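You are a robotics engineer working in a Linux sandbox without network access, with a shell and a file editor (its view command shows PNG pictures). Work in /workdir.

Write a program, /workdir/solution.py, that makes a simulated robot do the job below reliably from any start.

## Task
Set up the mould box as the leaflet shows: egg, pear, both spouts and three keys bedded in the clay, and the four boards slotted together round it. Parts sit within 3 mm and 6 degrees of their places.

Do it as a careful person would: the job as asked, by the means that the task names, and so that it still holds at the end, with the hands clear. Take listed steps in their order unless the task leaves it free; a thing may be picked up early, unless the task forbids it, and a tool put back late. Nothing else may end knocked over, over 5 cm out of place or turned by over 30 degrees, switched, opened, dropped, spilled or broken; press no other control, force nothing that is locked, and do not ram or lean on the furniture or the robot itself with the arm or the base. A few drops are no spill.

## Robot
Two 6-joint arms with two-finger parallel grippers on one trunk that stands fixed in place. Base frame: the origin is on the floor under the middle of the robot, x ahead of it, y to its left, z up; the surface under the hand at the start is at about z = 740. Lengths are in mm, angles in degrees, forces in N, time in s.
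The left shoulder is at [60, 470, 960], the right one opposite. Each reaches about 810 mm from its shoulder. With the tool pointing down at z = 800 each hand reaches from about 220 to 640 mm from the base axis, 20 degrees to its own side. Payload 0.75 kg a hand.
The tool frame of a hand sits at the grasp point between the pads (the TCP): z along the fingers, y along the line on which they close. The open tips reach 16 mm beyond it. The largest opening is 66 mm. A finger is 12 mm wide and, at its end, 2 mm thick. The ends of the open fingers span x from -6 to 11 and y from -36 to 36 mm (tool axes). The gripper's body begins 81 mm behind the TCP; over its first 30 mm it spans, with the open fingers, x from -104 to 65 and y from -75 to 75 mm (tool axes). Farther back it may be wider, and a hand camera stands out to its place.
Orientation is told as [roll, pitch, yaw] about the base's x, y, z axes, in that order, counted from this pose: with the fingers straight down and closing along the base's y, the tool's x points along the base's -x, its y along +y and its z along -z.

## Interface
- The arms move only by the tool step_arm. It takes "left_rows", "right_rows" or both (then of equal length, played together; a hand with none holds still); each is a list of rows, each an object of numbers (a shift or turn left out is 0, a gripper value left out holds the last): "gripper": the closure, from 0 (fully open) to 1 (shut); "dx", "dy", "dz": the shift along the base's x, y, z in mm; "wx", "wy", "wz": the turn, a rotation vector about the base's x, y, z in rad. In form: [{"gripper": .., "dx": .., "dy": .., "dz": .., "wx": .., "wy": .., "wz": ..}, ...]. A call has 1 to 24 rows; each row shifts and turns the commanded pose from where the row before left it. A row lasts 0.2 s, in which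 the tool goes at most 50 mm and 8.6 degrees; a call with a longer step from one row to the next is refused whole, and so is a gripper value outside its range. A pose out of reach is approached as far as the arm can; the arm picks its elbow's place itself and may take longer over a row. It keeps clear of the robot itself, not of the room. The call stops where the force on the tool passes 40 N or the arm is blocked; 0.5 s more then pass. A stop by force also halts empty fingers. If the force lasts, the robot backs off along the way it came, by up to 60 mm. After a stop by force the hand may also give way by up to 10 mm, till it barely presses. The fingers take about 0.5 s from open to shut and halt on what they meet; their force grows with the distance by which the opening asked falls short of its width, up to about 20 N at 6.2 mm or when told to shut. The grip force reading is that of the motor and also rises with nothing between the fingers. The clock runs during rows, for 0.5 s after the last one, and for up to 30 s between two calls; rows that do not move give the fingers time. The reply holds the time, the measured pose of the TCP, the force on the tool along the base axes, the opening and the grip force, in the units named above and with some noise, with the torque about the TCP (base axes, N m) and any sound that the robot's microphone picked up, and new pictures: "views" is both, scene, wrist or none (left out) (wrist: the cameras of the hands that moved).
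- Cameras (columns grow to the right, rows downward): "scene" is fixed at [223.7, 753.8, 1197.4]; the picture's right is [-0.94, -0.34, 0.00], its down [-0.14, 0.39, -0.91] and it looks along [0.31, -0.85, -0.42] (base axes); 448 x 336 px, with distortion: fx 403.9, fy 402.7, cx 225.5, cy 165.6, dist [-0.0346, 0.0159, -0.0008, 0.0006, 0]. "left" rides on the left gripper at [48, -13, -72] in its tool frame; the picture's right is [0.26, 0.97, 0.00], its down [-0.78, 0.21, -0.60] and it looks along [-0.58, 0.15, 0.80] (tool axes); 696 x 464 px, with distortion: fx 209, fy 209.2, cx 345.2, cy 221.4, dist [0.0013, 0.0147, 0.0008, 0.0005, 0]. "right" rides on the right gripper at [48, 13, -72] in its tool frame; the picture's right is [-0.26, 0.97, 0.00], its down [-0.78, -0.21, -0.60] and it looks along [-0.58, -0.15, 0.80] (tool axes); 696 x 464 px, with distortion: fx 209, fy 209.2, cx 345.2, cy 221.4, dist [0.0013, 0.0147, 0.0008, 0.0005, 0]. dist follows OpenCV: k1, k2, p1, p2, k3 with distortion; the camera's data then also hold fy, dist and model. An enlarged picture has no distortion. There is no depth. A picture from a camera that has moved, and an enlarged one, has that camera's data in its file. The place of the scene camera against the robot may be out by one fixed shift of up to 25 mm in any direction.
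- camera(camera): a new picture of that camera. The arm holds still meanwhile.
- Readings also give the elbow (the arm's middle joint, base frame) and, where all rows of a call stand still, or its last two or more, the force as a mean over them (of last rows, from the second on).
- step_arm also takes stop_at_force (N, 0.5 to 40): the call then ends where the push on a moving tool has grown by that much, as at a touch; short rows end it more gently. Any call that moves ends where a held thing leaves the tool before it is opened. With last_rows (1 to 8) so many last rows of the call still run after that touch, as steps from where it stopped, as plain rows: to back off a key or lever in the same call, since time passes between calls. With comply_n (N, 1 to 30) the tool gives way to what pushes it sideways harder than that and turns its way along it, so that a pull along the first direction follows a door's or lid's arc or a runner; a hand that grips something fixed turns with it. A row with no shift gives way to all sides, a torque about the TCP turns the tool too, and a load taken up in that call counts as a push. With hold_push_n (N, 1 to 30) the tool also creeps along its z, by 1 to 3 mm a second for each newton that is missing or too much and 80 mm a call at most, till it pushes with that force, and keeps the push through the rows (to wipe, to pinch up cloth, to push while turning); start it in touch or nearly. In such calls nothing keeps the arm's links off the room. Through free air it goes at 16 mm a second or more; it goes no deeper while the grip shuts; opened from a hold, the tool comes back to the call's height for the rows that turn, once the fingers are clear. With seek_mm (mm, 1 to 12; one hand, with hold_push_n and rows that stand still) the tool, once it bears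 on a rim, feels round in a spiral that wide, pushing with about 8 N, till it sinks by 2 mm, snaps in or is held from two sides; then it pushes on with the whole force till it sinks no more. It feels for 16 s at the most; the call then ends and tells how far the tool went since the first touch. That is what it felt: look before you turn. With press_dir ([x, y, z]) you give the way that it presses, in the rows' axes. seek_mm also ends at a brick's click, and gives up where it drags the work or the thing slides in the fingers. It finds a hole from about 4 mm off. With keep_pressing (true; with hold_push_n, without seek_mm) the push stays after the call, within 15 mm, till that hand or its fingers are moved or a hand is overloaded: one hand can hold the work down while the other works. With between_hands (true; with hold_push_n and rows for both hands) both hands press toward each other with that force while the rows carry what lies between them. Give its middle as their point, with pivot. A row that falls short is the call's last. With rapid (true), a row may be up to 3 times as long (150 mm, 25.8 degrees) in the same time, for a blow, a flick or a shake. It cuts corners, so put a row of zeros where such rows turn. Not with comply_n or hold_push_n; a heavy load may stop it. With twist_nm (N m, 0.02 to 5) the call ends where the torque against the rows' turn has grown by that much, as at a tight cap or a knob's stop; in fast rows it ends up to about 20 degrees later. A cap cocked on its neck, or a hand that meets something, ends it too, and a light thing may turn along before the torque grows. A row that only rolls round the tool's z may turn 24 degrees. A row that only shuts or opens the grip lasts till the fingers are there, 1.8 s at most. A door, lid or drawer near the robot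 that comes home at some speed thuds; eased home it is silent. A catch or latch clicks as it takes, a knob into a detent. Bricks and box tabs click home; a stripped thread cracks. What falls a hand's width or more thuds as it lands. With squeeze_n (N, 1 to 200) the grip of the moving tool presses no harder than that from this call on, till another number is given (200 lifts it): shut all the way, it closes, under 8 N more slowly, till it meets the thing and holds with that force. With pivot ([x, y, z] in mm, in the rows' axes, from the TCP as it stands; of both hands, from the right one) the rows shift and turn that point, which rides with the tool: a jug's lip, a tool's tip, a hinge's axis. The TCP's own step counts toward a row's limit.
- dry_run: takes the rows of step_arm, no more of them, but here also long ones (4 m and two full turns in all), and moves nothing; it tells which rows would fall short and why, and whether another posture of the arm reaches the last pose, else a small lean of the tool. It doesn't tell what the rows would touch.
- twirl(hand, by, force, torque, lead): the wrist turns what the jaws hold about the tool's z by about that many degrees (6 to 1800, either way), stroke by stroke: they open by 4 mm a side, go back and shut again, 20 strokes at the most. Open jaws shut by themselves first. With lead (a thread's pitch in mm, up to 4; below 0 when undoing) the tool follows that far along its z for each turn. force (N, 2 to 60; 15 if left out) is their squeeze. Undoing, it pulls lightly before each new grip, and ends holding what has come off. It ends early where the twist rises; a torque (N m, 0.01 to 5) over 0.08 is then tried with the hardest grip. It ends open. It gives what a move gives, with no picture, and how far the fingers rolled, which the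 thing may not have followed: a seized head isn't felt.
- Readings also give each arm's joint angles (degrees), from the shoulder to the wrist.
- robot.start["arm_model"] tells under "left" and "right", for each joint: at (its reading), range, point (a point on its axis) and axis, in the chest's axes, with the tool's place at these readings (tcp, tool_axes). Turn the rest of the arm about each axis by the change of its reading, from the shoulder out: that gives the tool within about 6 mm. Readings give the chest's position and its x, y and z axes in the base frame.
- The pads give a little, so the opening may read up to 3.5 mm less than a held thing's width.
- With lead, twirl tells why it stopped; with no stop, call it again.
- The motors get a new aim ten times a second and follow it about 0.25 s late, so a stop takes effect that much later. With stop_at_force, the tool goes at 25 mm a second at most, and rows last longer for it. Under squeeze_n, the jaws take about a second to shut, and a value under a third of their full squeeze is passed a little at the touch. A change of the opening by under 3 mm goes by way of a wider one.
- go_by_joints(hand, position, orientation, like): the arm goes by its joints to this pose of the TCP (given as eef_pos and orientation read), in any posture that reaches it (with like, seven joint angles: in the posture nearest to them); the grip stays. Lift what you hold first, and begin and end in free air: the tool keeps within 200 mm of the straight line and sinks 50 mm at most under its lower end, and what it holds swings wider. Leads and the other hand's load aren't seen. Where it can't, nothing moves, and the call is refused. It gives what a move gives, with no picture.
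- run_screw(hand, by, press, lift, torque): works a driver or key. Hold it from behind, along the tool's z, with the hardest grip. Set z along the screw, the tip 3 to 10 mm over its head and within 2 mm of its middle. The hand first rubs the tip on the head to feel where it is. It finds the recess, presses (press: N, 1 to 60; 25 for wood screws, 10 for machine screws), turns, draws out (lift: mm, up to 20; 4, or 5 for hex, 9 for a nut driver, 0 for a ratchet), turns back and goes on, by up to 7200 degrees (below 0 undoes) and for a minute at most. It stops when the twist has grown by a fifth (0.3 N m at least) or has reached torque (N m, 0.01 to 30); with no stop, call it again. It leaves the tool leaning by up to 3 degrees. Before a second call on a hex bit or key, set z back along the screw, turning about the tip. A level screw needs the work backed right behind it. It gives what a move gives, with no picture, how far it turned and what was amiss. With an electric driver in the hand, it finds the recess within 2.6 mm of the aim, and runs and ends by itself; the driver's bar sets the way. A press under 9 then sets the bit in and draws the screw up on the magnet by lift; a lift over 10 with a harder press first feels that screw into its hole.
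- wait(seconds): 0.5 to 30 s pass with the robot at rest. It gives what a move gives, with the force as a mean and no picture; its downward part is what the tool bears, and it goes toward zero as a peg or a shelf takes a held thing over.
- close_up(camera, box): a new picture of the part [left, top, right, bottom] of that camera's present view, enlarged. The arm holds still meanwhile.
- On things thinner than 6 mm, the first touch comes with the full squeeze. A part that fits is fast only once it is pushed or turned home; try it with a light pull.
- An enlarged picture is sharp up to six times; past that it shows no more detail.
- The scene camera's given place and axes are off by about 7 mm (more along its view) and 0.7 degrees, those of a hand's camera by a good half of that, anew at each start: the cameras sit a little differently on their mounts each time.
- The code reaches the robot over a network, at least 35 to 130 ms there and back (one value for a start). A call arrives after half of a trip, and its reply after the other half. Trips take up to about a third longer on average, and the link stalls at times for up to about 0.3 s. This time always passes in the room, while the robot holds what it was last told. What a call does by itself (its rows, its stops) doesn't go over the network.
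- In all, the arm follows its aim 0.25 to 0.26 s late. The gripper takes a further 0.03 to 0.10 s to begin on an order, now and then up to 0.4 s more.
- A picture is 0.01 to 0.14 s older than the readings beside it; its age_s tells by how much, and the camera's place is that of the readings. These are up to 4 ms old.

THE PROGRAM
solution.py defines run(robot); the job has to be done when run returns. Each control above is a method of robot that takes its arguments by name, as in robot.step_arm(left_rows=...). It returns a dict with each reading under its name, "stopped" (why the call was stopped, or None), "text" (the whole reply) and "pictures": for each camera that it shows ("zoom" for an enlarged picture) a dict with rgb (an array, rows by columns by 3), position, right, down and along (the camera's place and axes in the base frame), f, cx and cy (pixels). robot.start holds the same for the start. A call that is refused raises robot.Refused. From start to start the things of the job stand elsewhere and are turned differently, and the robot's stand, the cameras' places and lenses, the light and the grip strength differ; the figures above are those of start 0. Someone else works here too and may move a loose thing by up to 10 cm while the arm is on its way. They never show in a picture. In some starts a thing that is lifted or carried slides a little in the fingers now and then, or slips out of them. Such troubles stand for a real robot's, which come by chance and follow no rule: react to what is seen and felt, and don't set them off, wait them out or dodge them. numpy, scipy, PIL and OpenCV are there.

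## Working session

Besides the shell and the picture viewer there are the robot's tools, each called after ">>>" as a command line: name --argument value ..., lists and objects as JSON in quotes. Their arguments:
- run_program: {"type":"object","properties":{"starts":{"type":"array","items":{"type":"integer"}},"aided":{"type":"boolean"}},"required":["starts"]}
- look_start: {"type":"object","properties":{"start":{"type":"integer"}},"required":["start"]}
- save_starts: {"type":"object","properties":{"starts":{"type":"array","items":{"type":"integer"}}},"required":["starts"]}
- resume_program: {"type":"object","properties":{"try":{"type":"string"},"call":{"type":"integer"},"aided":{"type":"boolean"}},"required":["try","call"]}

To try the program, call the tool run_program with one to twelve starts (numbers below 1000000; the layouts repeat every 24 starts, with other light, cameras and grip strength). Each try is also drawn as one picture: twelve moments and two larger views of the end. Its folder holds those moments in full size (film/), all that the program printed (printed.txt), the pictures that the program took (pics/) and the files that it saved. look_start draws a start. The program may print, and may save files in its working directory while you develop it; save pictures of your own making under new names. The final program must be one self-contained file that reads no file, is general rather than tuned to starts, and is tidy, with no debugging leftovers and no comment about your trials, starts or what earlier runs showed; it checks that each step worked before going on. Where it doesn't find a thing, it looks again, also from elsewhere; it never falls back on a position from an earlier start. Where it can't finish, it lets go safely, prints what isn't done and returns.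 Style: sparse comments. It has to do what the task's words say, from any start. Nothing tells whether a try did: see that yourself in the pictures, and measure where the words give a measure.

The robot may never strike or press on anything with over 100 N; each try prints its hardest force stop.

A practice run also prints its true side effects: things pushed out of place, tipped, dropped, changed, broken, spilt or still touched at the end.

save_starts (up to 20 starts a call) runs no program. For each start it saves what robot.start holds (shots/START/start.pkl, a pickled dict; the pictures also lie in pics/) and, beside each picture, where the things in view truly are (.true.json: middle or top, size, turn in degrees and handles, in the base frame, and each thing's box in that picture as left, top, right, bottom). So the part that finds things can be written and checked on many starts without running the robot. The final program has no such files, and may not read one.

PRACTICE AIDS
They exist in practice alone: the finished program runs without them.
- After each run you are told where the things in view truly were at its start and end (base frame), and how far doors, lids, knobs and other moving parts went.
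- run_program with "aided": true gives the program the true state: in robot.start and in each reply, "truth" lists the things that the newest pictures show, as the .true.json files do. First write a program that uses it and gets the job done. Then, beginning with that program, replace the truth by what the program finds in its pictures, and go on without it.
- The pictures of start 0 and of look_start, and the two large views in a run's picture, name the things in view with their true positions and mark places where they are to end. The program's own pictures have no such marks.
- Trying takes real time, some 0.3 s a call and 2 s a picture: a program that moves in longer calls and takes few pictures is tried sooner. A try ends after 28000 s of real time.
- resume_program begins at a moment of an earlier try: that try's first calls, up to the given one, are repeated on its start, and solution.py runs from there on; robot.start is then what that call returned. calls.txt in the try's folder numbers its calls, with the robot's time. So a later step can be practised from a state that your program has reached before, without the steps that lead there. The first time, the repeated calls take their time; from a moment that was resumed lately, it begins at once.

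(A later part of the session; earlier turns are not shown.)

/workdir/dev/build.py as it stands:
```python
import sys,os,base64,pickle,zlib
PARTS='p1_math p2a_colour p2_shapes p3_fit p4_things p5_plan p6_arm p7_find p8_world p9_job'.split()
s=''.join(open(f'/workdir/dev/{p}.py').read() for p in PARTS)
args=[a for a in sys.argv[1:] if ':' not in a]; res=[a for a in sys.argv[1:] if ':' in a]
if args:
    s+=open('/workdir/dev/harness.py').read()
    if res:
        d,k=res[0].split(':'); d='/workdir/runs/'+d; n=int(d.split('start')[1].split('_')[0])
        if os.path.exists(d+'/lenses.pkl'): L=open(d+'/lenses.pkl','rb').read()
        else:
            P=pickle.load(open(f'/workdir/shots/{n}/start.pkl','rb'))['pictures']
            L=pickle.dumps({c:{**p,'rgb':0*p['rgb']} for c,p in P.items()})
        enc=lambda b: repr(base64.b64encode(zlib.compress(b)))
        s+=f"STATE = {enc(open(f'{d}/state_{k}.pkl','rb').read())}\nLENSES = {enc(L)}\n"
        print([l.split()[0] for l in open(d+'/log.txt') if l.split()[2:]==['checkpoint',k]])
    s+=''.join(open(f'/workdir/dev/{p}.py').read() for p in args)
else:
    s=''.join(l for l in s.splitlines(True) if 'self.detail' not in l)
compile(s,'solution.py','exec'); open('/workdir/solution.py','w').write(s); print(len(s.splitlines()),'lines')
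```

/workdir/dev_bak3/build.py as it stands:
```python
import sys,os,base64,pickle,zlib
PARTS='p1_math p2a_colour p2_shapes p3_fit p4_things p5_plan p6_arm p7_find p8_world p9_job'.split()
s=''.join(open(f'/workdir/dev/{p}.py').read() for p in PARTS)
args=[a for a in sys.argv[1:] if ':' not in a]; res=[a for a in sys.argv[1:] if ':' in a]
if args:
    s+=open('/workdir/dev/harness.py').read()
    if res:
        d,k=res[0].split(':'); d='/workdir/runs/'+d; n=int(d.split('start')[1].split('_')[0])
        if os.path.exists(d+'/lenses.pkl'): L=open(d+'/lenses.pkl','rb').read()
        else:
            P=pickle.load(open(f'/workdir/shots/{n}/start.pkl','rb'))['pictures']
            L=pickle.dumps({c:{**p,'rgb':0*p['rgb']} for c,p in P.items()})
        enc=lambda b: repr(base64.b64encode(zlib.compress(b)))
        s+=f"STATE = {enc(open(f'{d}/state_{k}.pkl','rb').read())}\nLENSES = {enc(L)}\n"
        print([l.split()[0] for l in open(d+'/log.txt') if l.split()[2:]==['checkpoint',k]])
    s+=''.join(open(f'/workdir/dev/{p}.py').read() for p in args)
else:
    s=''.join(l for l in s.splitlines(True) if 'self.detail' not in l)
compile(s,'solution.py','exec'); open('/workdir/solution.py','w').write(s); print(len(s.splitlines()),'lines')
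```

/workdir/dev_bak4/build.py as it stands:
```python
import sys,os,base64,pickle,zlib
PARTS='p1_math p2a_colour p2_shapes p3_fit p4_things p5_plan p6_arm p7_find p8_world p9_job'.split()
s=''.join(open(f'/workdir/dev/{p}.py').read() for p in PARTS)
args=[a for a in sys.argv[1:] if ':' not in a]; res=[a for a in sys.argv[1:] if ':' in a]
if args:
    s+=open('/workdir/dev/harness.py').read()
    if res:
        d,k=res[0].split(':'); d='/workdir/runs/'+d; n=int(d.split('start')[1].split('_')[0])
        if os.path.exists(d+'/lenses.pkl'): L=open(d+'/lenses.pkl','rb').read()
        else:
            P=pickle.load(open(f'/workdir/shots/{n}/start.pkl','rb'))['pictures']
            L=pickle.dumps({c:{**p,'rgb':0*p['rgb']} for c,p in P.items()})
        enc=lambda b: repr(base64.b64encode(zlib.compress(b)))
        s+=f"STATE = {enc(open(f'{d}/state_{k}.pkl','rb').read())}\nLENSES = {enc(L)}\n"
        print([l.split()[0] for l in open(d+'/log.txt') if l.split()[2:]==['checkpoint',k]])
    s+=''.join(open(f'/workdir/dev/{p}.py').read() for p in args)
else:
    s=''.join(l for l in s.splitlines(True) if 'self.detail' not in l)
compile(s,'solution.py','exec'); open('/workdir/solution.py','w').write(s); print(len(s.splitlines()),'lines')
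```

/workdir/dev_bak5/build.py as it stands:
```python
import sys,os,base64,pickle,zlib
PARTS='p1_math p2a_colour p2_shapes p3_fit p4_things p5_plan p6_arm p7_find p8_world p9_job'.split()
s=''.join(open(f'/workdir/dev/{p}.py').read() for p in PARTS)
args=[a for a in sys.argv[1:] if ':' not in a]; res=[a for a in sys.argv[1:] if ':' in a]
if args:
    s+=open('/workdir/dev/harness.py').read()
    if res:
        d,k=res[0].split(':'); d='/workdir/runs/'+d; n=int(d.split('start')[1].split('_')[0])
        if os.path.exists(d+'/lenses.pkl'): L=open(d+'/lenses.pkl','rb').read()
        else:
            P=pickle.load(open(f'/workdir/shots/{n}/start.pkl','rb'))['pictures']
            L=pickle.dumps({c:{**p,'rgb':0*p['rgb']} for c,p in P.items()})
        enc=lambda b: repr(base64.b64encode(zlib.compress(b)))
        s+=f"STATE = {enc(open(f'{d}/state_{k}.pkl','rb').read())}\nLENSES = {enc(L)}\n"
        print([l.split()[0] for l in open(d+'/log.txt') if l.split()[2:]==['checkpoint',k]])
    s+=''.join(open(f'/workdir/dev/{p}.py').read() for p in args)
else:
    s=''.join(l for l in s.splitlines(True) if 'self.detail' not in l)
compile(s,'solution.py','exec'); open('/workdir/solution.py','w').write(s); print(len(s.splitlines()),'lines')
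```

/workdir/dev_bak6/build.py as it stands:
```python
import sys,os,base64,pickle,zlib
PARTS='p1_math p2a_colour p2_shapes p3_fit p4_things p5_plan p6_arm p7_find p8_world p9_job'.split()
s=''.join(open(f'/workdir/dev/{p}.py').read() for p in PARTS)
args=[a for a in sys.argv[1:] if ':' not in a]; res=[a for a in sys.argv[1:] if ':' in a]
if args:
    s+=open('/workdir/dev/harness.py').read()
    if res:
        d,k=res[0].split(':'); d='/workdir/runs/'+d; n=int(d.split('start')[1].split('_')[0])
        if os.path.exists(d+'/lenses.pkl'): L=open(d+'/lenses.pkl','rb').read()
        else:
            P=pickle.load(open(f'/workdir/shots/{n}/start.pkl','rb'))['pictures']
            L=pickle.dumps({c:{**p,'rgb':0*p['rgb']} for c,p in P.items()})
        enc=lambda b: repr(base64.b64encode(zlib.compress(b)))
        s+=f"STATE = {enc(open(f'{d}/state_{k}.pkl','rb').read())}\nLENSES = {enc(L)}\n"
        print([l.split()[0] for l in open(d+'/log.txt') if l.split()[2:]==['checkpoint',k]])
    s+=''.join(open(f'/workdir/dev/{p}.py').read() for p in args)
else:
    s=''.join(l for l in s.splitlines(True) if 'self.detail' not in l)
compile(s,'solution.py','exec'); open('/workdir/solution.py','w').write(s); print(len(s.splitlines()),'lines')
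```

View /workdir/runs/034_start106/film.png

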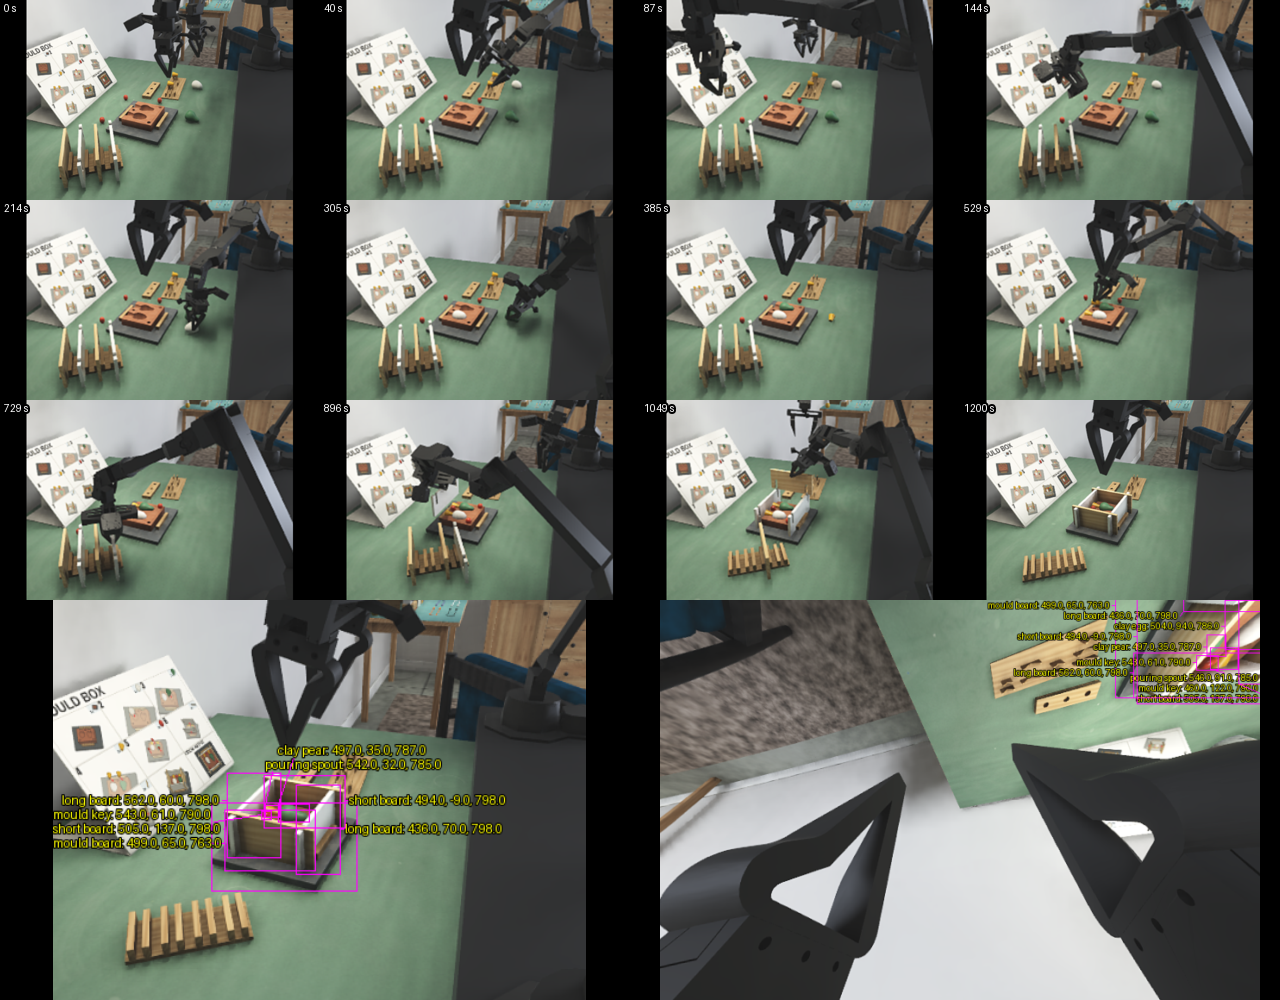

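```bash
cd /workdir; ls runs/034_start106 | grep -v "^o[0-9]" ; cat tab.py | head -30; ls dev; python3 dev/build.py x_all
```

```text
calls.txt
film
film.png
hunts.pkl
kept.pkl
lenses.pkl
log.txt
moves.pkl
pics
printed.txt
solution.py
state_10.pkl
state_6.pkl
state_7.pkl
state_8.pkl
state_9.pkl
state_b.pkl
state_z.pkl
import json,pickle,glob,os
for i in range(24):
    seen={}
    for c in ('scene','left','right'):
        for t in json.load(open(f'shots/{i}/pics/000_{c}.true.json'))['things']:
            seen[(t['name'],tuple(t['centre']))]=t
    s=pickle.load(open(f'shots/{i}/start.pkl','rb'))
    print('---',i,'L',s['left_eef_pos'],'R',s['right_eef_pos'],'scene',s['pictures']['scene']['position'], s['chest position'], s['arm_model']['left']['point'][1])
    print('; '.join(f"{k[0].replace('mould ','').replace('pouring ','').replace('clay ','')} {tuple(int(x) for x in k[1])} y{t['yaw']:.0f} t{t['tilt']}" for k,t in sorted(seen.items())))
an_fine.py
an_fric.py
an_fric2.py
an_fric3.py
an_lag.py
an_moves.py
an_noise.py
base0.py
build.py
cal.py
clay_med.npy
e1.py
ed.py
expA.py
exp_cal.py
exp_grip.py
exp_rep.py
exp_survey.py
gripview.py
harness.py
kin0.py
lay.py
lay2.py
lib.py
mfits.pkl
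mfits2.pkl
mfits3.pkl
off.py
p1_math.py
p2_shapes.py
p2a_colour.py
p3_fit.py
p4_things.py
p5_plan.py
p6_arm.py
p7_find.py
p8_world.py
p9_job.py
pfits.pkl
plot.py
plotlay.py
t_blob.py
t_board.py
t_built.py
t_built2.py
t_bundle.py
t_col.py
t_col2.py
t_dark.py
t_draw.py
t_draw2.py
t_far.py
t_find.py
t_finger.py
t_flat.py
t_glare.py
t_h2.py
t_hook.py
t_hunt.py
t_key.py
t_kin.py
t_kin2.py
t_map.py
t_mould.py
t_mould2.py
t_parts.py
t_plan.py
t_prof.py
t_prof2.py
t_prop.py
t_pull.py
t_rack.py
t_rack2.py
t_refit.py
t_rest.py
t_slip.py
t_spout.py
t_sup.py
t_tool.py
x_all.py
x_boards.py
x_dropb.py
x_drops.py
x_fric.py
x_inject.py
x_noise.py
x_seek.py
x_spout.py
x_survey.py
x_up.py
2425 lines
```

>>> run_program --starts '[99,107,108,109,110,111,112,113,114,115,116,117]' --aided true

```text
start 99: the program ran to its end; ended at 1207 s after 645 calls; force stops 0; side effects: none; picture: runs/035_start99/film.png
truly, at the start (base frame, mm): mould board middle [523.0, 16.0, 763.0], turned -95.0 degrees; clay egg middle [635.0, -209.0, 759.0], turned -148.0 degrees; pouring spout middle [467.0, -212.0, 774.0], turned -82.0 degrees; clay pear middle [353.0, 61.0, 757.0], turned 64.0 degrees; pouring spout middle [483.0, -320.0, 774.0], turned -82.0 degrees; mould key middle [660.0, -344.0, 753.0], turned -142.0 degrees; mould key middle [411.0, -428.0, 753.0], turned 162.0 degrees; mould key middle [295.0, -254.0, 753.0], turned -18.0 degrees; long board middle [440.0, 297.0, 788.0], turned -104.0 degrees; short board middle [485.0, 286.0, 788.0], turned -104.0 degrees; long board middle [529.0, 275.0, 788.0], turned -104.0 degrees; short board middle [574.0, 264.0, 788.0], turned -104.0 degrees; model rest middle [457.0, -238.0, 755.0], turned -82.0 degrees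; key block middle [555.0, -235.0, 748.0], turned -90.0 degrees; board rack middle [507.0, 280.0, 754.0], turned -104.0 degrees
truly, at the end (base frame, mm): mould board middle [478.0, 25.0, 763.0], turned -94.0 degrees; clay egg middle [483.0, 54.0, 786.0], turned -94.0 degrees; pouring spout middle [525.0, 51.0, 785.0], turned -94.0 degrees; clay pear middle [476.0, -5.0, 786.0], turned -95.0 degrees; pouring spout middle [519.0, -9.0, 785.0], turned -94.0 degrees; mould key middle [521.0, 22.0, 790.0], turned -140.0 degrees; mould key middle [430.0, -26.0, 790.0], turned 143.0 degrees; mould key middle [437.0, 81.0, 790.0], turned -55.0 degrees; long board middle [415.0, 29.0, 798.0], turned -94.0 degrees; short board middle [472.0, -48.0, 798.0], turned -4.0 degrees; long board middle [541.0, 21.0, 798.0], turned -94.0 degrees; short board middle [484.0, 98.0, 798.0], turned -4.0 degrees
Trying again: a pose is out of the left arm's reach
Trying again: a pose is out of the left arm's reach
Trying again: something is in the left hand's way
Trying again: a pose is out of the left arm's reach
Trying again: a pose is out of the left arm's reach
DONE []
645 1206.9 207 cpu 107

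start 107: the program did not end by itself; ended at 97 s after 48 calls; force stops 0; side effects: none; picture: runs/035_start107/film.png
truly, at the start (base frame, mm): mould board middle [514.0, 20.0, 763.0], turned -96.0 degrees; clay egg middle [382.0, -379.0, 759.0], turned -142.0 degrees; pouring spout middle [472.0, -232.0, 774.0], turned -90.0 degrees; clay pear middle [371.0, -229.0, 757.0], turned 108.0 degrees; pouring spout middle [471.0, -342.0, 774.0], turned -90.0 degrees; mould key middle [621.0, -149.0, 753.0], turned 81.0 degrees; mould key middle [692.0, -286.0, 753.0], turned -135.0 degrees; mould key middle [364.0, 28.0, 753.0], turned -113.0 degrees; long board middle [471.0, 297.0, 788.0], turned -93.0 degrees; short board middle [517.0, 295.0, 788.0], turned -93.0 degrees; long board middle [563.0, 292.0, 788.0], turned -93.0 degrees; short board middle [609.0, 290.0, 788.0], turned -93.0 degrees; model rest middle [458.0, -257.0, 755.0], turned -90.0 degrees; key block middle [555.0, -235.0, 748.0], turned -90.0 degrees; board rack middle [540.0, 293.0, 754.0], turned -93.0 degrees
truly, at the end (base frame, mm): mould board middle [514.0, 20.0, 763.0], turned -96.0 degrees; clay egg middle [382.0, -379.0, 759.0], turned -142.0 degrees; pouring spout middle [472.0, -232.0, 774.0], turned -90.0 degrees; clay pear middle [371.0, -229.0, 757.0], turned 108.0 degrees; pouring spout middle [471.0, -342.0, 774.0], turned -90.0 degrees; mould key middle [621.0, -149.0, 753.0], turned 81.0 degrees; mould key middle [692.0, -286.0, 753.0], turned -135.0 degrees; mould key middle [364.0, 28.0, 753.0], turned -113.0 degrees; long board middle [471.0, 297.0, 788.0], turned -93.0 degrees; short board middle [517.0, 295.0, 788.0], turned -93.0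 degrees; long board middle [563.0, 292.0, 788.0], turned -93.0 degrees; short board middle [609.0, 290.0, 788.0], turned -93.0 degrees; model rest middle [458.0, -257.0, 755.0], turned -90.0 degrees; key block middle [555.0, -235.0, 748.0], turned -90.0 degrees; board rack middle [540.0, 293.0, 754.0], turned -93.0 degrees; leaflet middle [799.0, 5.0, 873.0], turned -94.0 degrees

start 108: the program ran to its end; ended at 1599 s after 931 calls; force stops 0; side effects: none; picture: runs/035_start108/film.png
truly, at the start (base frame, mm): mould board middle [367.0, -25.0, 763.0], turned -7.0 degrees; clay egg middle [362.0, -335.0, 759.0], turned 56.0 degrees; pouring spout middle [474.0, -308.0, 774.0], turned -88.0 degrees; clay pear middle [571.0, -428.0, 757.0], turned -89.0 degrees; pouring spout middle [478.0, -418.0, 774.0], turned -88.0 degrees; mould key middle [340.0, -175.0, 753.0], turned -91.0 degrees; mould key middle [489.0, -168.0, 753.0], turned 167.0 degrees; mould key middle [620.0, -66.0, 753.0], turned 15.0 degrees; long board middle [482.0, 202.0, 788.0], turned -100.0 degrees; short board middle [527.0, 194.0, 788.0], turned -100.0 degrees; long board middle [572.0, 186.0, 788.0], turned -100.0 degrees; short board middle [618.0, 179.0, 788.0], turned -100.0 degrees; model rest middle [461.0, -334.0, 755.0], turned -88.0 degrees; key block middle [555.0, -285.0, 748.0], turned -90.0 degrees; board rack middle [550.0, 190.0, 754.0], turned -100.0 degrees
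truly, at the end (base frame, mm): mould board middle [367.0, -25.0, 763.0], turned -7.0 degrees; clay egg middle [338.0, -19.0, 786.0], turned -6.0 degrees; pouring spout middle [402.0, 16.0, 785.0], turned -7.0 degrees; clay pear middle [397.0, -28.0, 786.0], turned -7.0 degrees; pouring spout middle [342.0, 23.0, 785.0], turned -7.0 degrees; mould key middle [415.0, -75.0, 790.0], turned 144.0 degrees; mould key middle [308.0, -62.0, 790.0], turned 77.0 degrees; long board middle [373.0, 38.0, 798.0], turned 173.0 degrees; short board middle [439.0, -33.0, 798.0], turned -97.0 degrees; long board middle [358.0, -87.0, 798.0], turned 173.0 degrees; short board middle [293.0, -15.0, 798.0], turned -97.0 degrees; model rest middle [461.0, -337.0, 755.0], turned -88.0 degrees
Trying again: a pose is out of the left arm's reach
Trying again: the short doesn't go into its place
Trying again: the short doesn't go into its place
Trying again: the short doesn't go into its place
DONE []
931 1598.7 290 cpu 168

start 109: the program ran to its end; ended at 932 s after 520 calls; force stops 0; side effects: none; picture: runs/035_start109/film.png
truly, at the start (base frame, mm): mould board middle [575.0, -58.0, 763.0], turned -92.0 degrees; clay egg middle [554.0, -405.0, 759.0], turned 30.0 degrees; pouring spout middle [424.0, -321.0, 774.0], turned -84.0 degrees; clay pear middle [390.0, -149.0, 757.0], turned 124.0 degrees; pouring spout middle [436.0, -430.0, 774.0], turned -84.0 degrees; mould key middle [383.0, -14.0, 753.0], turned 177.0 degrees; mould key middle [617.0, -304.0, 753.0], turned 49.0 degrees; mould key middle [286.0, -49.0, 753.0], turned 123.0 degrees; long board middle [466.0, 192.0, 788.0], turned -73.0 degrees; short board middle [510.0, 205.0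, 788.0], turned -73.0 degrees; long board middle [554.0, 218.0, 788.0], turned -73.0 degrees; short board middle [598.0, 232.0, 788.0], turned -73.0 degrees; model rest middle [413.0, -347.0, 755.0], turned -84.0 degrees; key block middle [556.0, -294.0, 748.0], turned -83.0 degrees; board rack middle [532.0, 212.0, 754.0], turned -73.0 degrees
truly, at the end (base frame, mm): mould board middle [526.0, -63.0, 763.0], turned -94.0 degrees; clay egg middle [531.0, -33.0, 786.0], turned -93.0 degrees; pouring spout middle [573.0, -35.0, 785.0], turned -93.0 degrees; clay pear middle [525.0, -93.0, 786.0], turned -94.0 degrees; pouring spout middle [568.0, -95.0, 785.0], turned -93.0 degrees; mould key middle [479.0, -113.0, 790.0], turned 149.0 degrees; mould key middle [487.0, -6.0, 790.0], turned 124.0 degrees; mould key middle [570.0, -66.0, 790.0], turned -52.0 degrees; long board middle [589.0, -66.0, 798.0], turned -94.0 degrees; short board middle [522.0, -135.0, 798.0], turned 176.0 degrees; long board middle [463.0, -57.0, 798.0], turned -94.0 degrees; short board middle [531.0, 11.0, 798.0], turned -4.0 degrees; model rest middle [413.0, -348.0, 755.0], turned -84.0 degrees
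DONE []
520 932.0 169 cpu 87

start 110: the program ran to its end; ended at 963 s after 560 calls; force stops 0; side effects: none; picture: runs/035_start110/film.png
truly, at the start (base frame, mm): mould board middle [532.0, -53.0, 763.0], turned 102.0 degrees; clay egg middle [299.0, -373.0, 759.0], turned 110.0 degrees; pouring spout middle [446.0, -289.0, 774.0], turned -89.0 degrees; clay pear middle [338.0, -67.0, 757.0], turned 16.0 degrees; pouring spout middle [448.0, -399.0, 774.0], turned -89.0 degrees; mould key middle [369.0, -460.0, 753.0], turned 124.0 degrees; mould key middle [309.0, -132.0, 753.0], turned 25.0 degrees; mould key middle [644.0, -241.0, 753.0], turned -4.0 degrees; long board middle [292.0, 226.0, 788.0], turned -109.0 degrees; short board middle [335.0, 211.0, 788.0], turned -109.0 degrees; long board middle [379.0, 195.0, 788.0], turned -109.0 degrees; short board middle [422.0, 180.0, 788.0], turned -109.0 degrees; board rack middle [357.0, 203.0, 754.0], turned -109.0 degrees; model rest middle [433.0, -314.0, 755.0], turned -89.0 degrees; key block middle [555.0, -285.0, 748.0], turned -90.0 degrees
truly, at the end (base frame, mm): mould board middle [484.0, -66.0, 763.0], turned 101.0 degrees; clay egg middle [487.0, -96.0, 786.0], turned 105.0 degrees; clay pear middle [478.0, -37.0, 786.0], turned 101.0 degrees; mould key middle [537.0, -112.0, 790.0], turned -133.0 degrees; mould key middle [517.0, -6.0, 790.0], turned 4.0 degrees; long board middle [422.0, -78.0, 798.0], turned -79.0 degrees; short board middle [470.0, 5.0, 798.0], turned 11.0 degrees; long board middle [546.0, -54.0, 798.0], turned 101.0 degrees; short board middle [498.0, -138.0, 798.0], turned -169.0 degrees; model rest middle [430.0, -316.0, 755.0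], turned -89.0 degrees
Trying again: no clear way for the left hand
DONE []
560 963.1 189 cpu 90

start 111: the program ran to its end; ended at 795 s after 473 calls; force stops 0; side effects: none; picture: runs/035_start111/film.png
truly, at the start (base frame, mm): mould board middle [432.0, -28.0, 763.0], turned 89.0 degrees; clay egg middle [404.0, -392.0, 759.0], turned -27.0 degrees; pouring spout middle [465.0, -297.0, 774.0], turned -79.0 degrees; clay pear middle [677.0, -341.0, 757.0], turned -175.0 degrees; pouring spout middle [485.0, -405.0, 774.0], turned -79.0 degrees; mould key middle [653.0, -155.0, 753.0], turned -47.0 degrees; mould key middle [556.0, -183.0, 753.0], turned -166.0 degrees; mould key middle [641.0, -443.0, 753.0], turned -102.0 degrees; long board middle [390.0, 223.0, 788.0], turned -94.0 degrees; short board middle [436.0, 220.0, 788.0], turned -94.0 degrees; long board middle [482.0, 217.0, 788.0], turned -94.0 degrees; short board middle [528.0, 214.0, 788.0], turned -94.0 degrees; model rest middle [456.0, -324.0, 755.0], turned -79.0 degrees; board rack middle [459.0, 219.0, 754.0], turned -94.0 degrees; key block middle [605.0, -285.0, 748.0], turned -90.0 degrees
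truly, at the end (base frame, mm): mould board middle [432.0, -28.0, 763.0], turned 89.0 degrees; clay egg middle [428.0, -58.0, 786.0], turned 89.0 degrees; pouring spout middle [387.0, -57.0, 785.0], turned 89.0 degrees; clay pear middle [432.0, 2.0, 786.0], turned 89.0 degrees; pouring spout middle [388.0, 3.0, 785.0], turned 89.0 degrees; mould key middle [474.0, -83.0, 790.0], turned -52.0 degrees; mould key middle [388.0, -27.0, 790.0], turned -120.0 degrees; mould key middle [477.0, 26.0, 790.0], turned -24.0 degrees; long board middle [369.0, -28.0, 798.0], turned -91.0 degrees; short board middle [433.0, 45.0, 798.0], turned -1.0 degrees; long board middle [495.0, -30.0, 798.0], turned -91.0 degrees; short board middle [430.0, -102.0, 798.0], turned -1.0 degrees; model rest middle [454.0, -324.0, 755.0], turned -80.0 degrees
DONE []
473 795.1 162 cpu 80

start 112: the program ran to its end; ended at 1034 s after 553 calls; force stops 0; side effects: none; picture: runs/035_start112/film.png
truly, at the start (base frame, mm): mould board middle [503.0, 4.0, 763.0], turned -4.0 degrees; clay egg middle [587.0, -347.0, 759.0], turned 95.0 degrees; pouring spout middle [477.0, -220.0, 774.0], turned -84.0 degrees; clay pear middle [424.0, -385.0, 757.0], turned -145.0 degrees; pouring spout middle [489.0, -329.0, 774.0], turned -84.0 degrees; mould key middle [337.0, -31.0, 753.0], turned 73.0 degrees; mould key middle [612.0, -217.0, 753.0], turned -48.0 degrees; mould key middle [341.0, -115.0, 753.0], turned -79.0 degrees; long board middle [488.0, 292.0, 788.0], turned -113.0 degrees; short board middle [530.0, 274.0, 788.0], turned -113.0 degrees; long board middle [572.0, 256.0, 788.0], turned -113.0 degrees; short board middle [615.0, 238.0, 788.0], turned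 -113.0 degrees; model rest middle [466.0, -246.0, 755.0], turned -84.0 degrees; key block middle [555.0, -235.0, 748.0], turned -90.0 degrees; board rack middle [551.0, 265.0, 754.0], turned -113.0 degrees
truly, at the end (base frame, mm): mould board middle [470.0, 25.0, 763.0], turned -4.0 degrees; clay egg middle [441.0, 30.0, 786.0], turned -3.0 degrees; pouring spout middle [443.0, 72.0, 785.0], turned -4.0 degrees; clay pear middle [500.0, 24.0, 786.0], turned -3.0 degrees; pouring spout middle [503.0, 69.0, 785.0], turned -4.0 degrees; mould key middle [473.0, 69.0, 790.0], turned 68.0 degrees; mould key middle [521.0, -22.0, 790.0], turned -126.0 degrees; long board middle [473.0, 89.0, 798.0], turned -4.0 degrees; short board middle [543.0, 21.0, 798.0], turned 87.0 degrees; long board middle [466.0, -37.0, 798.0], turned -4.0 degrees; short board middle [396.0, 30.0, 798.0], turned 87.0 degrees
DONE []
553 1034.4 168 cpu 88

start 113: the program ran to its end; ended at 943 s after 562 calls; force stops 0; side effects: none; picture: runs/035_start113/film.png
truly, at the start (base frame, mm): mould board middle [597.0, -57.0, 763.0], turned -88.0 degrees; clay egg middle [433.0, -366.0, 759.0], turned -153.0 degrees; pouring spout middle [510.0, -303.0, 774.0], turned -90.0 degrees; clay pear middle [584.0, -427.0, 757.0], turned 105.0 degrees; pouring spout middle [510.0, -413.0, 774.0], turned -90.0 degrees; mould key middle [387.0, -72.0, 753.0], turned 43.0 degrees; mould key middle [361.0, -307.0, 753.0], turned 166.0 degrees; mould key middle [339.0, -156.0, 753.0], turned -112.0 degrees; long board middle [421.0, 131.0, 788.0], turned -61.0 degrees; short board middle [461.0, 153.0, 788.0], turned -61.0 degrees; long board middle [501.0, 175.0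, 788.0], turned -61.0 degrees; short board middle [541.0, 198.0, 788.0], turned -61.0 degrees; board rack middle [481.0, 164.0, 754.0], turned -61.0 degrees; model rest middle [497.0, -328.0, 755.0], turned -90.0 degrees; key block middle [605.0, -285.0, 748.0], turned -90.0 degrees
truly, at the end (base frame, mm): mould board middle [514.0, -77.0, 763.0], turned -88.0 degrees; clay egg middle [516.0, -47.0, 786.0], turned -90.0 degrees; pouring spout middle [556.0, -46.0, 785.0], turned -87.0 degrees; clay pear middle [516.0, -107.0, 786.0], turned -88.0 degrees; pouring spout middle [560.0, -106.0, 785.0], turned -88.0 degrees; mould key middle [469.0, -24.0, 790.0], turned 29.0 degrees; mould key middle [559.0, -76.0, 790.0], turned -53.0 degrees; long board middle [578.0, -74.0, 798.0], turned -88.0 degrees; short board middle [517.0, -150.0, 798.0], turned -178.0 degrees; long board middle [452.0, -78.0, 798.0], turned -88.0 degrees; short board middle [513.0, -3.0, 798.0], turned 2.0 degrees
Trying again: a pose is out of the right arm's reach
DONE []
562 943.1 189 cpu 93

start 114: the program ran to its end; ended at 956 s after 585 calls; force stops 0; side effects: none; picture: runs/035_start114/film.png
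truly, at the start (base frame, mm): mould board middle [399.0, 46.0, 763.0], turned 180.0 degrees; clay egg middle [611.0, -328.0, 759.0], turned -84.0 degrees; pouring spout middle [491.0, -192.0, 774.0], turned -92.0 degrees; clay pear middle [417.0, -87.0, 757.0], turned -169.0 degrees; pouring spout middle [488.0, -302.0, 774.0], turned -92.0 degrees; mould key middle [501.0, -394.0, 753.0], turned -49.0 degrees; mould key middle [680.0, -287.0, 753.0], turned 34.0 degrees; mould key middle [736.0, -224.0, 753.0], turned -103.0 degrees; long board middle [579.0, 293.0, 788.0], turned -109.0 degrees; short board middle [622.0, 278.0, 788.0], turned -109.0 degrees; long board middle [666.0, 263.0, 788.0], turned -109.0 degrees; short board middle [709.0, 247.0, 788.0], turned -109.0 degrees; model rest middle [477.0, -217.0, 755.0], turned -92.0 degrees; key block middle [605.0, -185.0, 748.0], turned -90.0 degrees
truly, at the end (base frame, mm): mould board middle [399.0, 46.0, 763.0], turned 180.0 degrees; clay egg middle [429.0, 43.0, 786.0], turned -179.0 degrees; clay pear middle [369.0, 46.0, 786.0], turned -180.0 degrees; mould key middle [346.0, 90.0, 790.0], turned 37.0 degrees; mould key middle [453.0, 90.0, 790.0], turned -48.0 degrees; long board middle [400.0, -17.0, 798.0], turned 180.0 degrees; short board middle [327.0, 47.0, 798.0], turned -90.0 degrees; long board middle [400.0, 109.0, 798.0], turned 180.0 degrees; short board middle [473.0, 46.0, 798.0], turned -90.0 degrees
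Trying again: a pose is out of the right arm's reach
Trying again: the key is not where it was
DONE []
585 956.0 194 cpu 98

start 115: the program ran to its end; ended at 1044 s after 623 calls; force stops 0; side effects: none; picture: runs/035_start115/film.png
truly, at the start (base frame, mm): mould board middle [557.0, -56.0, 763.0], turned -12.0 degrees; clay egg middle [511.0, -431.0, 759.0], turned -110.0 degrees; pouring spout middle [463.0, -295.0, 774.0], turned -90.0 degrees; clay pear middle [363.0, -383.0, 757.0], turned 28.0 degrees; pouring spout middle [463.0, -405.0, 774.0], turned -90.0 degrees; mould key middle [602.0, -278.0, 753.0], turned -92.0 degrees; mould key middle [352.0, -56.0, 753.0], turned -4.0 degrees; mould key middle [322.0, -148.0, 753.0], turned -57.0 degrees; long board middle [472.0, 270.0, 788.0], turned -123.0 degrees; short board middle [510.0, 245.0, 788.0], turned -123.0 degrees; long board middle [549.0, 220.0, 788.0], turned -123.0 degrees; short board middle [587.0, 195.0, 788.0], turned -123.0 degrees; model rest middle [450.0, -320.0, 755.0], turned -90.0 degrees; board rack middle [530.0, 233.0, 754.0], turned -123.0 degrees; key block middle [543.0, -330.0, 748.0], turned -82.0 degrees
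truly, at the end (base frame, mm): mould board middle [500.0, -55.0, 763.0], turned -9.0 degrees; clay egg middle [471.0, -48.0, 786.0], turned -16.0 degrees; pouring spout middle [478.0, -7.0, 785.0], turned -9.0 degrees; clay pear middle [530.0, -59.0, 786.0], turned -9.0 degrees; pouring spout middle [537.0, -17.0, 785.0], turned -9.0 degrees; mould key middle [508.0, -12.0, 790.0], turned -49.0 degrees; mould key middle [547.0, -107.0, 790.0], turned 69.0 degrees; long board middle [489.0, -117.0, 798.0], turned 170.0 degrees; short board middle [572.0, -67.0, 798.0], turned -99.0 degrees; long board middle [510.0, 7.0, 798.0], turned 170.0 degrees; short board middle [428.0, -42.0, 798.0], turned 80.0 degrees; model rest middle [449.0, -318.0, 755.0], turned -90.0 degrees
DONE []
623 1043.8 204 cpu 92

start 116: the program ran to its end; ended at 780 s after 456 calls; force stops 0; side effects: none; picture: runs/035_start116/film.png
truly, at the start (base frame, mm): mould board middle [551.0, 72.0, 763.0], turned -170.0 degrees; clay egg middle [686.0, -142.0, 759.0], turned -167.0 degrees; pouring spout middle [522.0, -192.0, 774.0], turned -91.0 degrees; clay pear middle [395.0, -200.0, 757.0], turned -76.0 degrees; pouring spout middle [520.0, -302.0, 774.0], turned -91.0 degrees; mould key middle [704.0, 174.0, 753.0], turned 73.0 degrees; mould key middle [353.0, 21.0, 753.0], turned 163.0 degrees; mould key middle [279.0, -51.0, 753.0], turned -84.0 degrees; long board middle [462.0, 345.0, 788.0], turned -96.0 degrees; short board middle [508.0, 340.0, 788.0], turned -96.0 degrees; long board middle [554.0, 336.0, 788.0], turned -96.0 degrees; short board middle [600.0, 332.0, 788.0], turned -96.0 degrees; model rest middle [508.0, -217.0, 755.0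], turned -91.0 degrees; board rack middle [531.0, 338.0, 754.0], turned -96.0 degrees; key block middle [605.0, -185.0, 748.0], turned -90.0 degrees
truly, at the end (base frame, mm): mould board middle [515.0, 83.0, 763.0], turned -173.0 degrees; clay egg middle [546.0, 84.0, 786.0], turned -173.0 degrees; pouring spout middle [491.0, 36.0, 785.0], turned -173.0 degrees; clay pear middle [486.0, 79.0, 786.0], turned -174.0 degrees; pouring spout middle [550.0, 43.0, 785.0], turned -173.0 degrees; mould key middle [565.0, 133.0, 790.0], turned 99.0 degrees; mould key middle [521.0, 40.0, 790.0], turned 109.0 degrees; mould key middle [457.0, 121.0, 790.0], turned -57.0 degrees; long board middle [524.0, 21.0, 798.0], turned 7.0 degrees; short board middle [443.0, 75.0, 798.0], turned -83.0 degrees; long board middle [509.0, 146.0, 798.0], turned 7.0 degrees; short board middle [588.0, 93.0, 798.0], turned -83.0 degrees
DONE []
456 780.1 156 cpu 84

start 117: the program ran to its end; ended at 1050 s after 601 calls; force stops 0; side effects: none; picture: runs/035_start117/film.png
truly, at the start (base frame, mm): mould board middle [512.0, 6.0, 763.0], turned -176.0 degrees; clay egg middle [573.0, -398.0, 759.0], turned 6.0 degrees; pouring spout middle [438.0, -290.0, 774.0], turned -94.0 degrees; clay pear middle [326.0, -497.0, 757.0], turned 127.0 degrees; pouring spout middle [430.0, -399.0, 774.0], turned -94.0 degrees; mould key middle [624.0, -225.0, 753.0], turned 12.0 degrees; mould key middle [303.0, 70.0, 753.0], turned -154.0 degrees; mould key middle [523.0, -130.0, 753.0], turned -73.0 degrees; long board middle [431.0, 287.0, 788.0], turned -118.0 degrees; short board middle [472.0, 265.0, 788.0], turned -118.0 degrees; long board middle [513.0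, 244.0, 788.0], turned -118.0 degrees; short board middle [554.0, 223.0, 788.0], turned -118.0 degrees; model rest middle [422.0, -313.0, 755.0], turned -94.0 degrees; key block middle [555.0, -235.0, 748.0], turned -90.0 degrees; board rack middle [493.0, 255.0, 754.0], turned -118.0 degrees
truly, at the end (base frame, mm): mould board middle [483.0, -5.0, 763.0], turned -176.0 degrees; clay egg middle [513.0, -6.0, 786.0], turned -177.0 degrees; pouring spout middle [515.0, -46.0, 785.0], turned -176.0 degrees; clay pear middle [453.0, -8.0, 786.0], turned -178.0 degrees; pouring spout middle [456.0, -50.0, 785.0], turned -177.0 degrees; mould key middle [534.0, 42.0, 790.0], turned -3.0 degrees; mould key middle [426.0, 36.0, 790.0], turned -109.0 degrees; mould key middle [485.0, -50.0, 790.0], turned -100.0 degrees; long board middle [487.0, -68.0, 798.0], turned -176.0 degrees; short board middle [410.0, -9.0, 798.0], turned -87.0 degrees; long board middle [480.0, 58.0, 798.0], turned -176.0 degrees; short board middle [556.0, 0.0, 798.0], turned -87.0 degrees; model rest middle [420.0, -313.0, 755.0], turned -94.0 degrees
Trying again: the left arm stopped: stopped in row 15 (left hand): the held thing left the tool; the commanded pose is now the measured one
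Trying again: something is in the left hand's way
Trying again: something is in the left hand's way
DONE []
601 1050.1 191 cpu 103
```

```bash
cd /workdir; cat runs/035_start107/printed.txt | tail -20; tail -5 runs/035_start107/log.txt | cut -c1-250; tail -5 runs/035_start107/calls.txt | cut -c1-300; ls runs/035_start107 | grep -v "^o"; for s in 99 108 110 113 114 117; do echo == $s; ./L 035_start$s "TROUBLE"; done
```

```text
 41    78 rack 0.86 2362.80 [534.9 289.7 743.8   0.5   0.3 -92.3]
 43    89 part egg 1.00 161.67 [ 376.9 -382.5  761.9] -54.49 13.77
 45    92 part pear 1.00 180.57 [ 365.8 -233.3  758.9] -161.59 18.20
 47    96 part spout 1.00 112.44 [ 467.1 -236.   774.3] -0.37 -0.23
 48    96 part spout 1.00 116.26 [ 466.2 -346.8  773.9] -0.65 -0.61
44 92.5 s step_arm
45 92.7 s close_up
46 95.9 s step_arm
47 96.0 s close_up
48 96.8 s close_up
calls.txt
film
film.png
lenses.pkl
log.txt
pics
printed.txt
solution.py
== 99
358 619 TROUBLE a pose is out of the left arm's reach
376 648 TROUBLE a pose is out of the left arm's reach
416 735 TROUBLE something is in the left hand's way
446 816 TROUBLE a pose is out of the left arm's reach
464 853 TROUBLE a pose is out of the left arm's reach
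== 108
352 572 TROUBLE a pose is out of the left arm's reach
507 860 TROUBLE the short doesn't go into its place
641 1106 TROUBLE the short doesn't go into its place
751 1291 TROUBLE the short doesn't go into its place
== 110
390 637 TROUBLE no clear way for the left hand
== 113
122 236 TROUBLE a pose is out of the right arm's reach
== 114
 71 145 TROUBLE a pose is out of the right arm's reach
250 419 TROUBLE the key is not where it was
== 117
396 641 TROUBLE the left arm stopped: stopped in row 15 (left hand): the held thing left the tool; the commanded pose is now the measured one
511 868 TROUBLE something is in the left hand's way
538 928 TROUBLE something is in the left hand's way
```

```bash
cd /workdir; cat /sys/fs/cgroup/memory.events /sys/fs/cgroup/memory.max /sys/fs/cgroup/memory.peak 2>&1; free -m; dmesg 2>/dev/null | tail -5; ls -la --time-style=full-iso runs/035_start107 | head -20; for d in runs/035_*; do echo $d $(stat -c %y $d/lenses.pkl | cut -c12-19) $(stat -c %y $d/log.txt | cut -c12-19) $(stat -c %y $d/film.png | cut -c12-19); done; df -h /workdir | tail -1
```

```text
cat: /sys/fs/cgroup/memory.events: No such file or directory
cat: /sys/fs/cgroup/memory.max: No such file or directory
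cat: /sys/fs/cgroup/memory.peak: No such file or directory
               total        used        free      shared  buff/cache   available
Mem:            3984         392        3242          13         597        3592
Swap:              0           0           0
total 4472
drwxr-xr-x   4 agent agent    4096 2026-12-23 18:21:32.833941944 +0000 .
drwxr-xr-x 101 agent agent    4096 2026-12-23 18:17:02.857954068 +0000 ..
-rw-r--r--   1 agent agent     873 1970-01-01 00:00:00.000000000 +0000 calls.txt
drwxr-xr-x   2 agent agent    4096 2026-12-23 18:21:32.821941944 +0000 film
-rw-r--r--   1 agent agent 1398208 1970-01-01 00:00:00.000000000 +0000 film.png
-rw-r--r--   1 agent agent 2390839 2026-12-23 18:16:31.800912568 +0000 lenses.pkl
-rw-r--r--   1 agent agent    1369 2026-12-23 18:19:22.845947781 +0000 log.txt
-rw-r--r--   1 agent agent   49471 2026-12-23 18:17:00.822617286 +0000 o012_mould.jpg
-rw-r--r--   1 agent agent   47319 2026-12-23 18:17:09.394550124 +0000 o015_mould.jpg
-rw-r--r--   1 agent agent   48278 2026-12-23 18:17:12.957102810 +0000 o017_mould.jpg
-rw-r--r--   1 agent agent   50686 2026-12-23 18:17:19.661953313 +0000 o019_mould.jpg
-rw-r--r--   1 agent agent   52097 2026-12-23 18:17:24.623396183 +0000 o021_mould.jpg
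-rw-r--r--   1 agent agent   45012 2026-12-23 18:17:37.945457685 +0000 o025_mould.jpg
-rw-r--r--   1 agent agent   41595 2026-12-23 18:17:43.598320755 +0000 o027_mould.jpg
-rw-r--r--   1 agent agent   42859 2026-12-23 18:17:49.016510328 +0000 o029_mould.jpg
-rw-r--r--   1 agent agent   42664 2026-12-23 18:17:54.189951763 +0000 o031_mould.jpg
-rw-r--r--   1 agent agent   42708 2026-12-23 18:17:59.977951503 +0000 o033_mould.jpg
-rw-r--r--   1 agent agent   46121 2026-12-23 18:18:48.821949309 +0000 o041_rack.jpg
-rw-r--r--   1 agent agent   22604 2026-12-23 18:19:03.609948645 +0000 o043_egg.jpg
runs/035_start107 18:16:31 18:19:22 00:00:00
runs/035_start108 18:17:01 19:00:36 00:00:00
runs/035_start109 18:16:08 18:40:28 00:00:00
runs/035_start110 18:17:02 18:41:18 00:00:00
runs/035_start111 18:16:09 18:37:34 00:00:00
runs/035_start112 18:16:34 18:42:44 00:00:00
runs/035_start113 18:16:09 18:40:37 00:00:00
runs/035_start114 18:16:35 18:41:56 00:00:00
runs/035_start115 18:17:02 18:43:03 00:00:00
runs/035_start116 18:16:09 18:36:59 00:00:00
runs/035_start117 18:17:04 18:43:41 00:00:00
runs/035_start99 18:16:33 18:45:56 00:00:00
/dev/vda        252G   11G   71G  13% /
```

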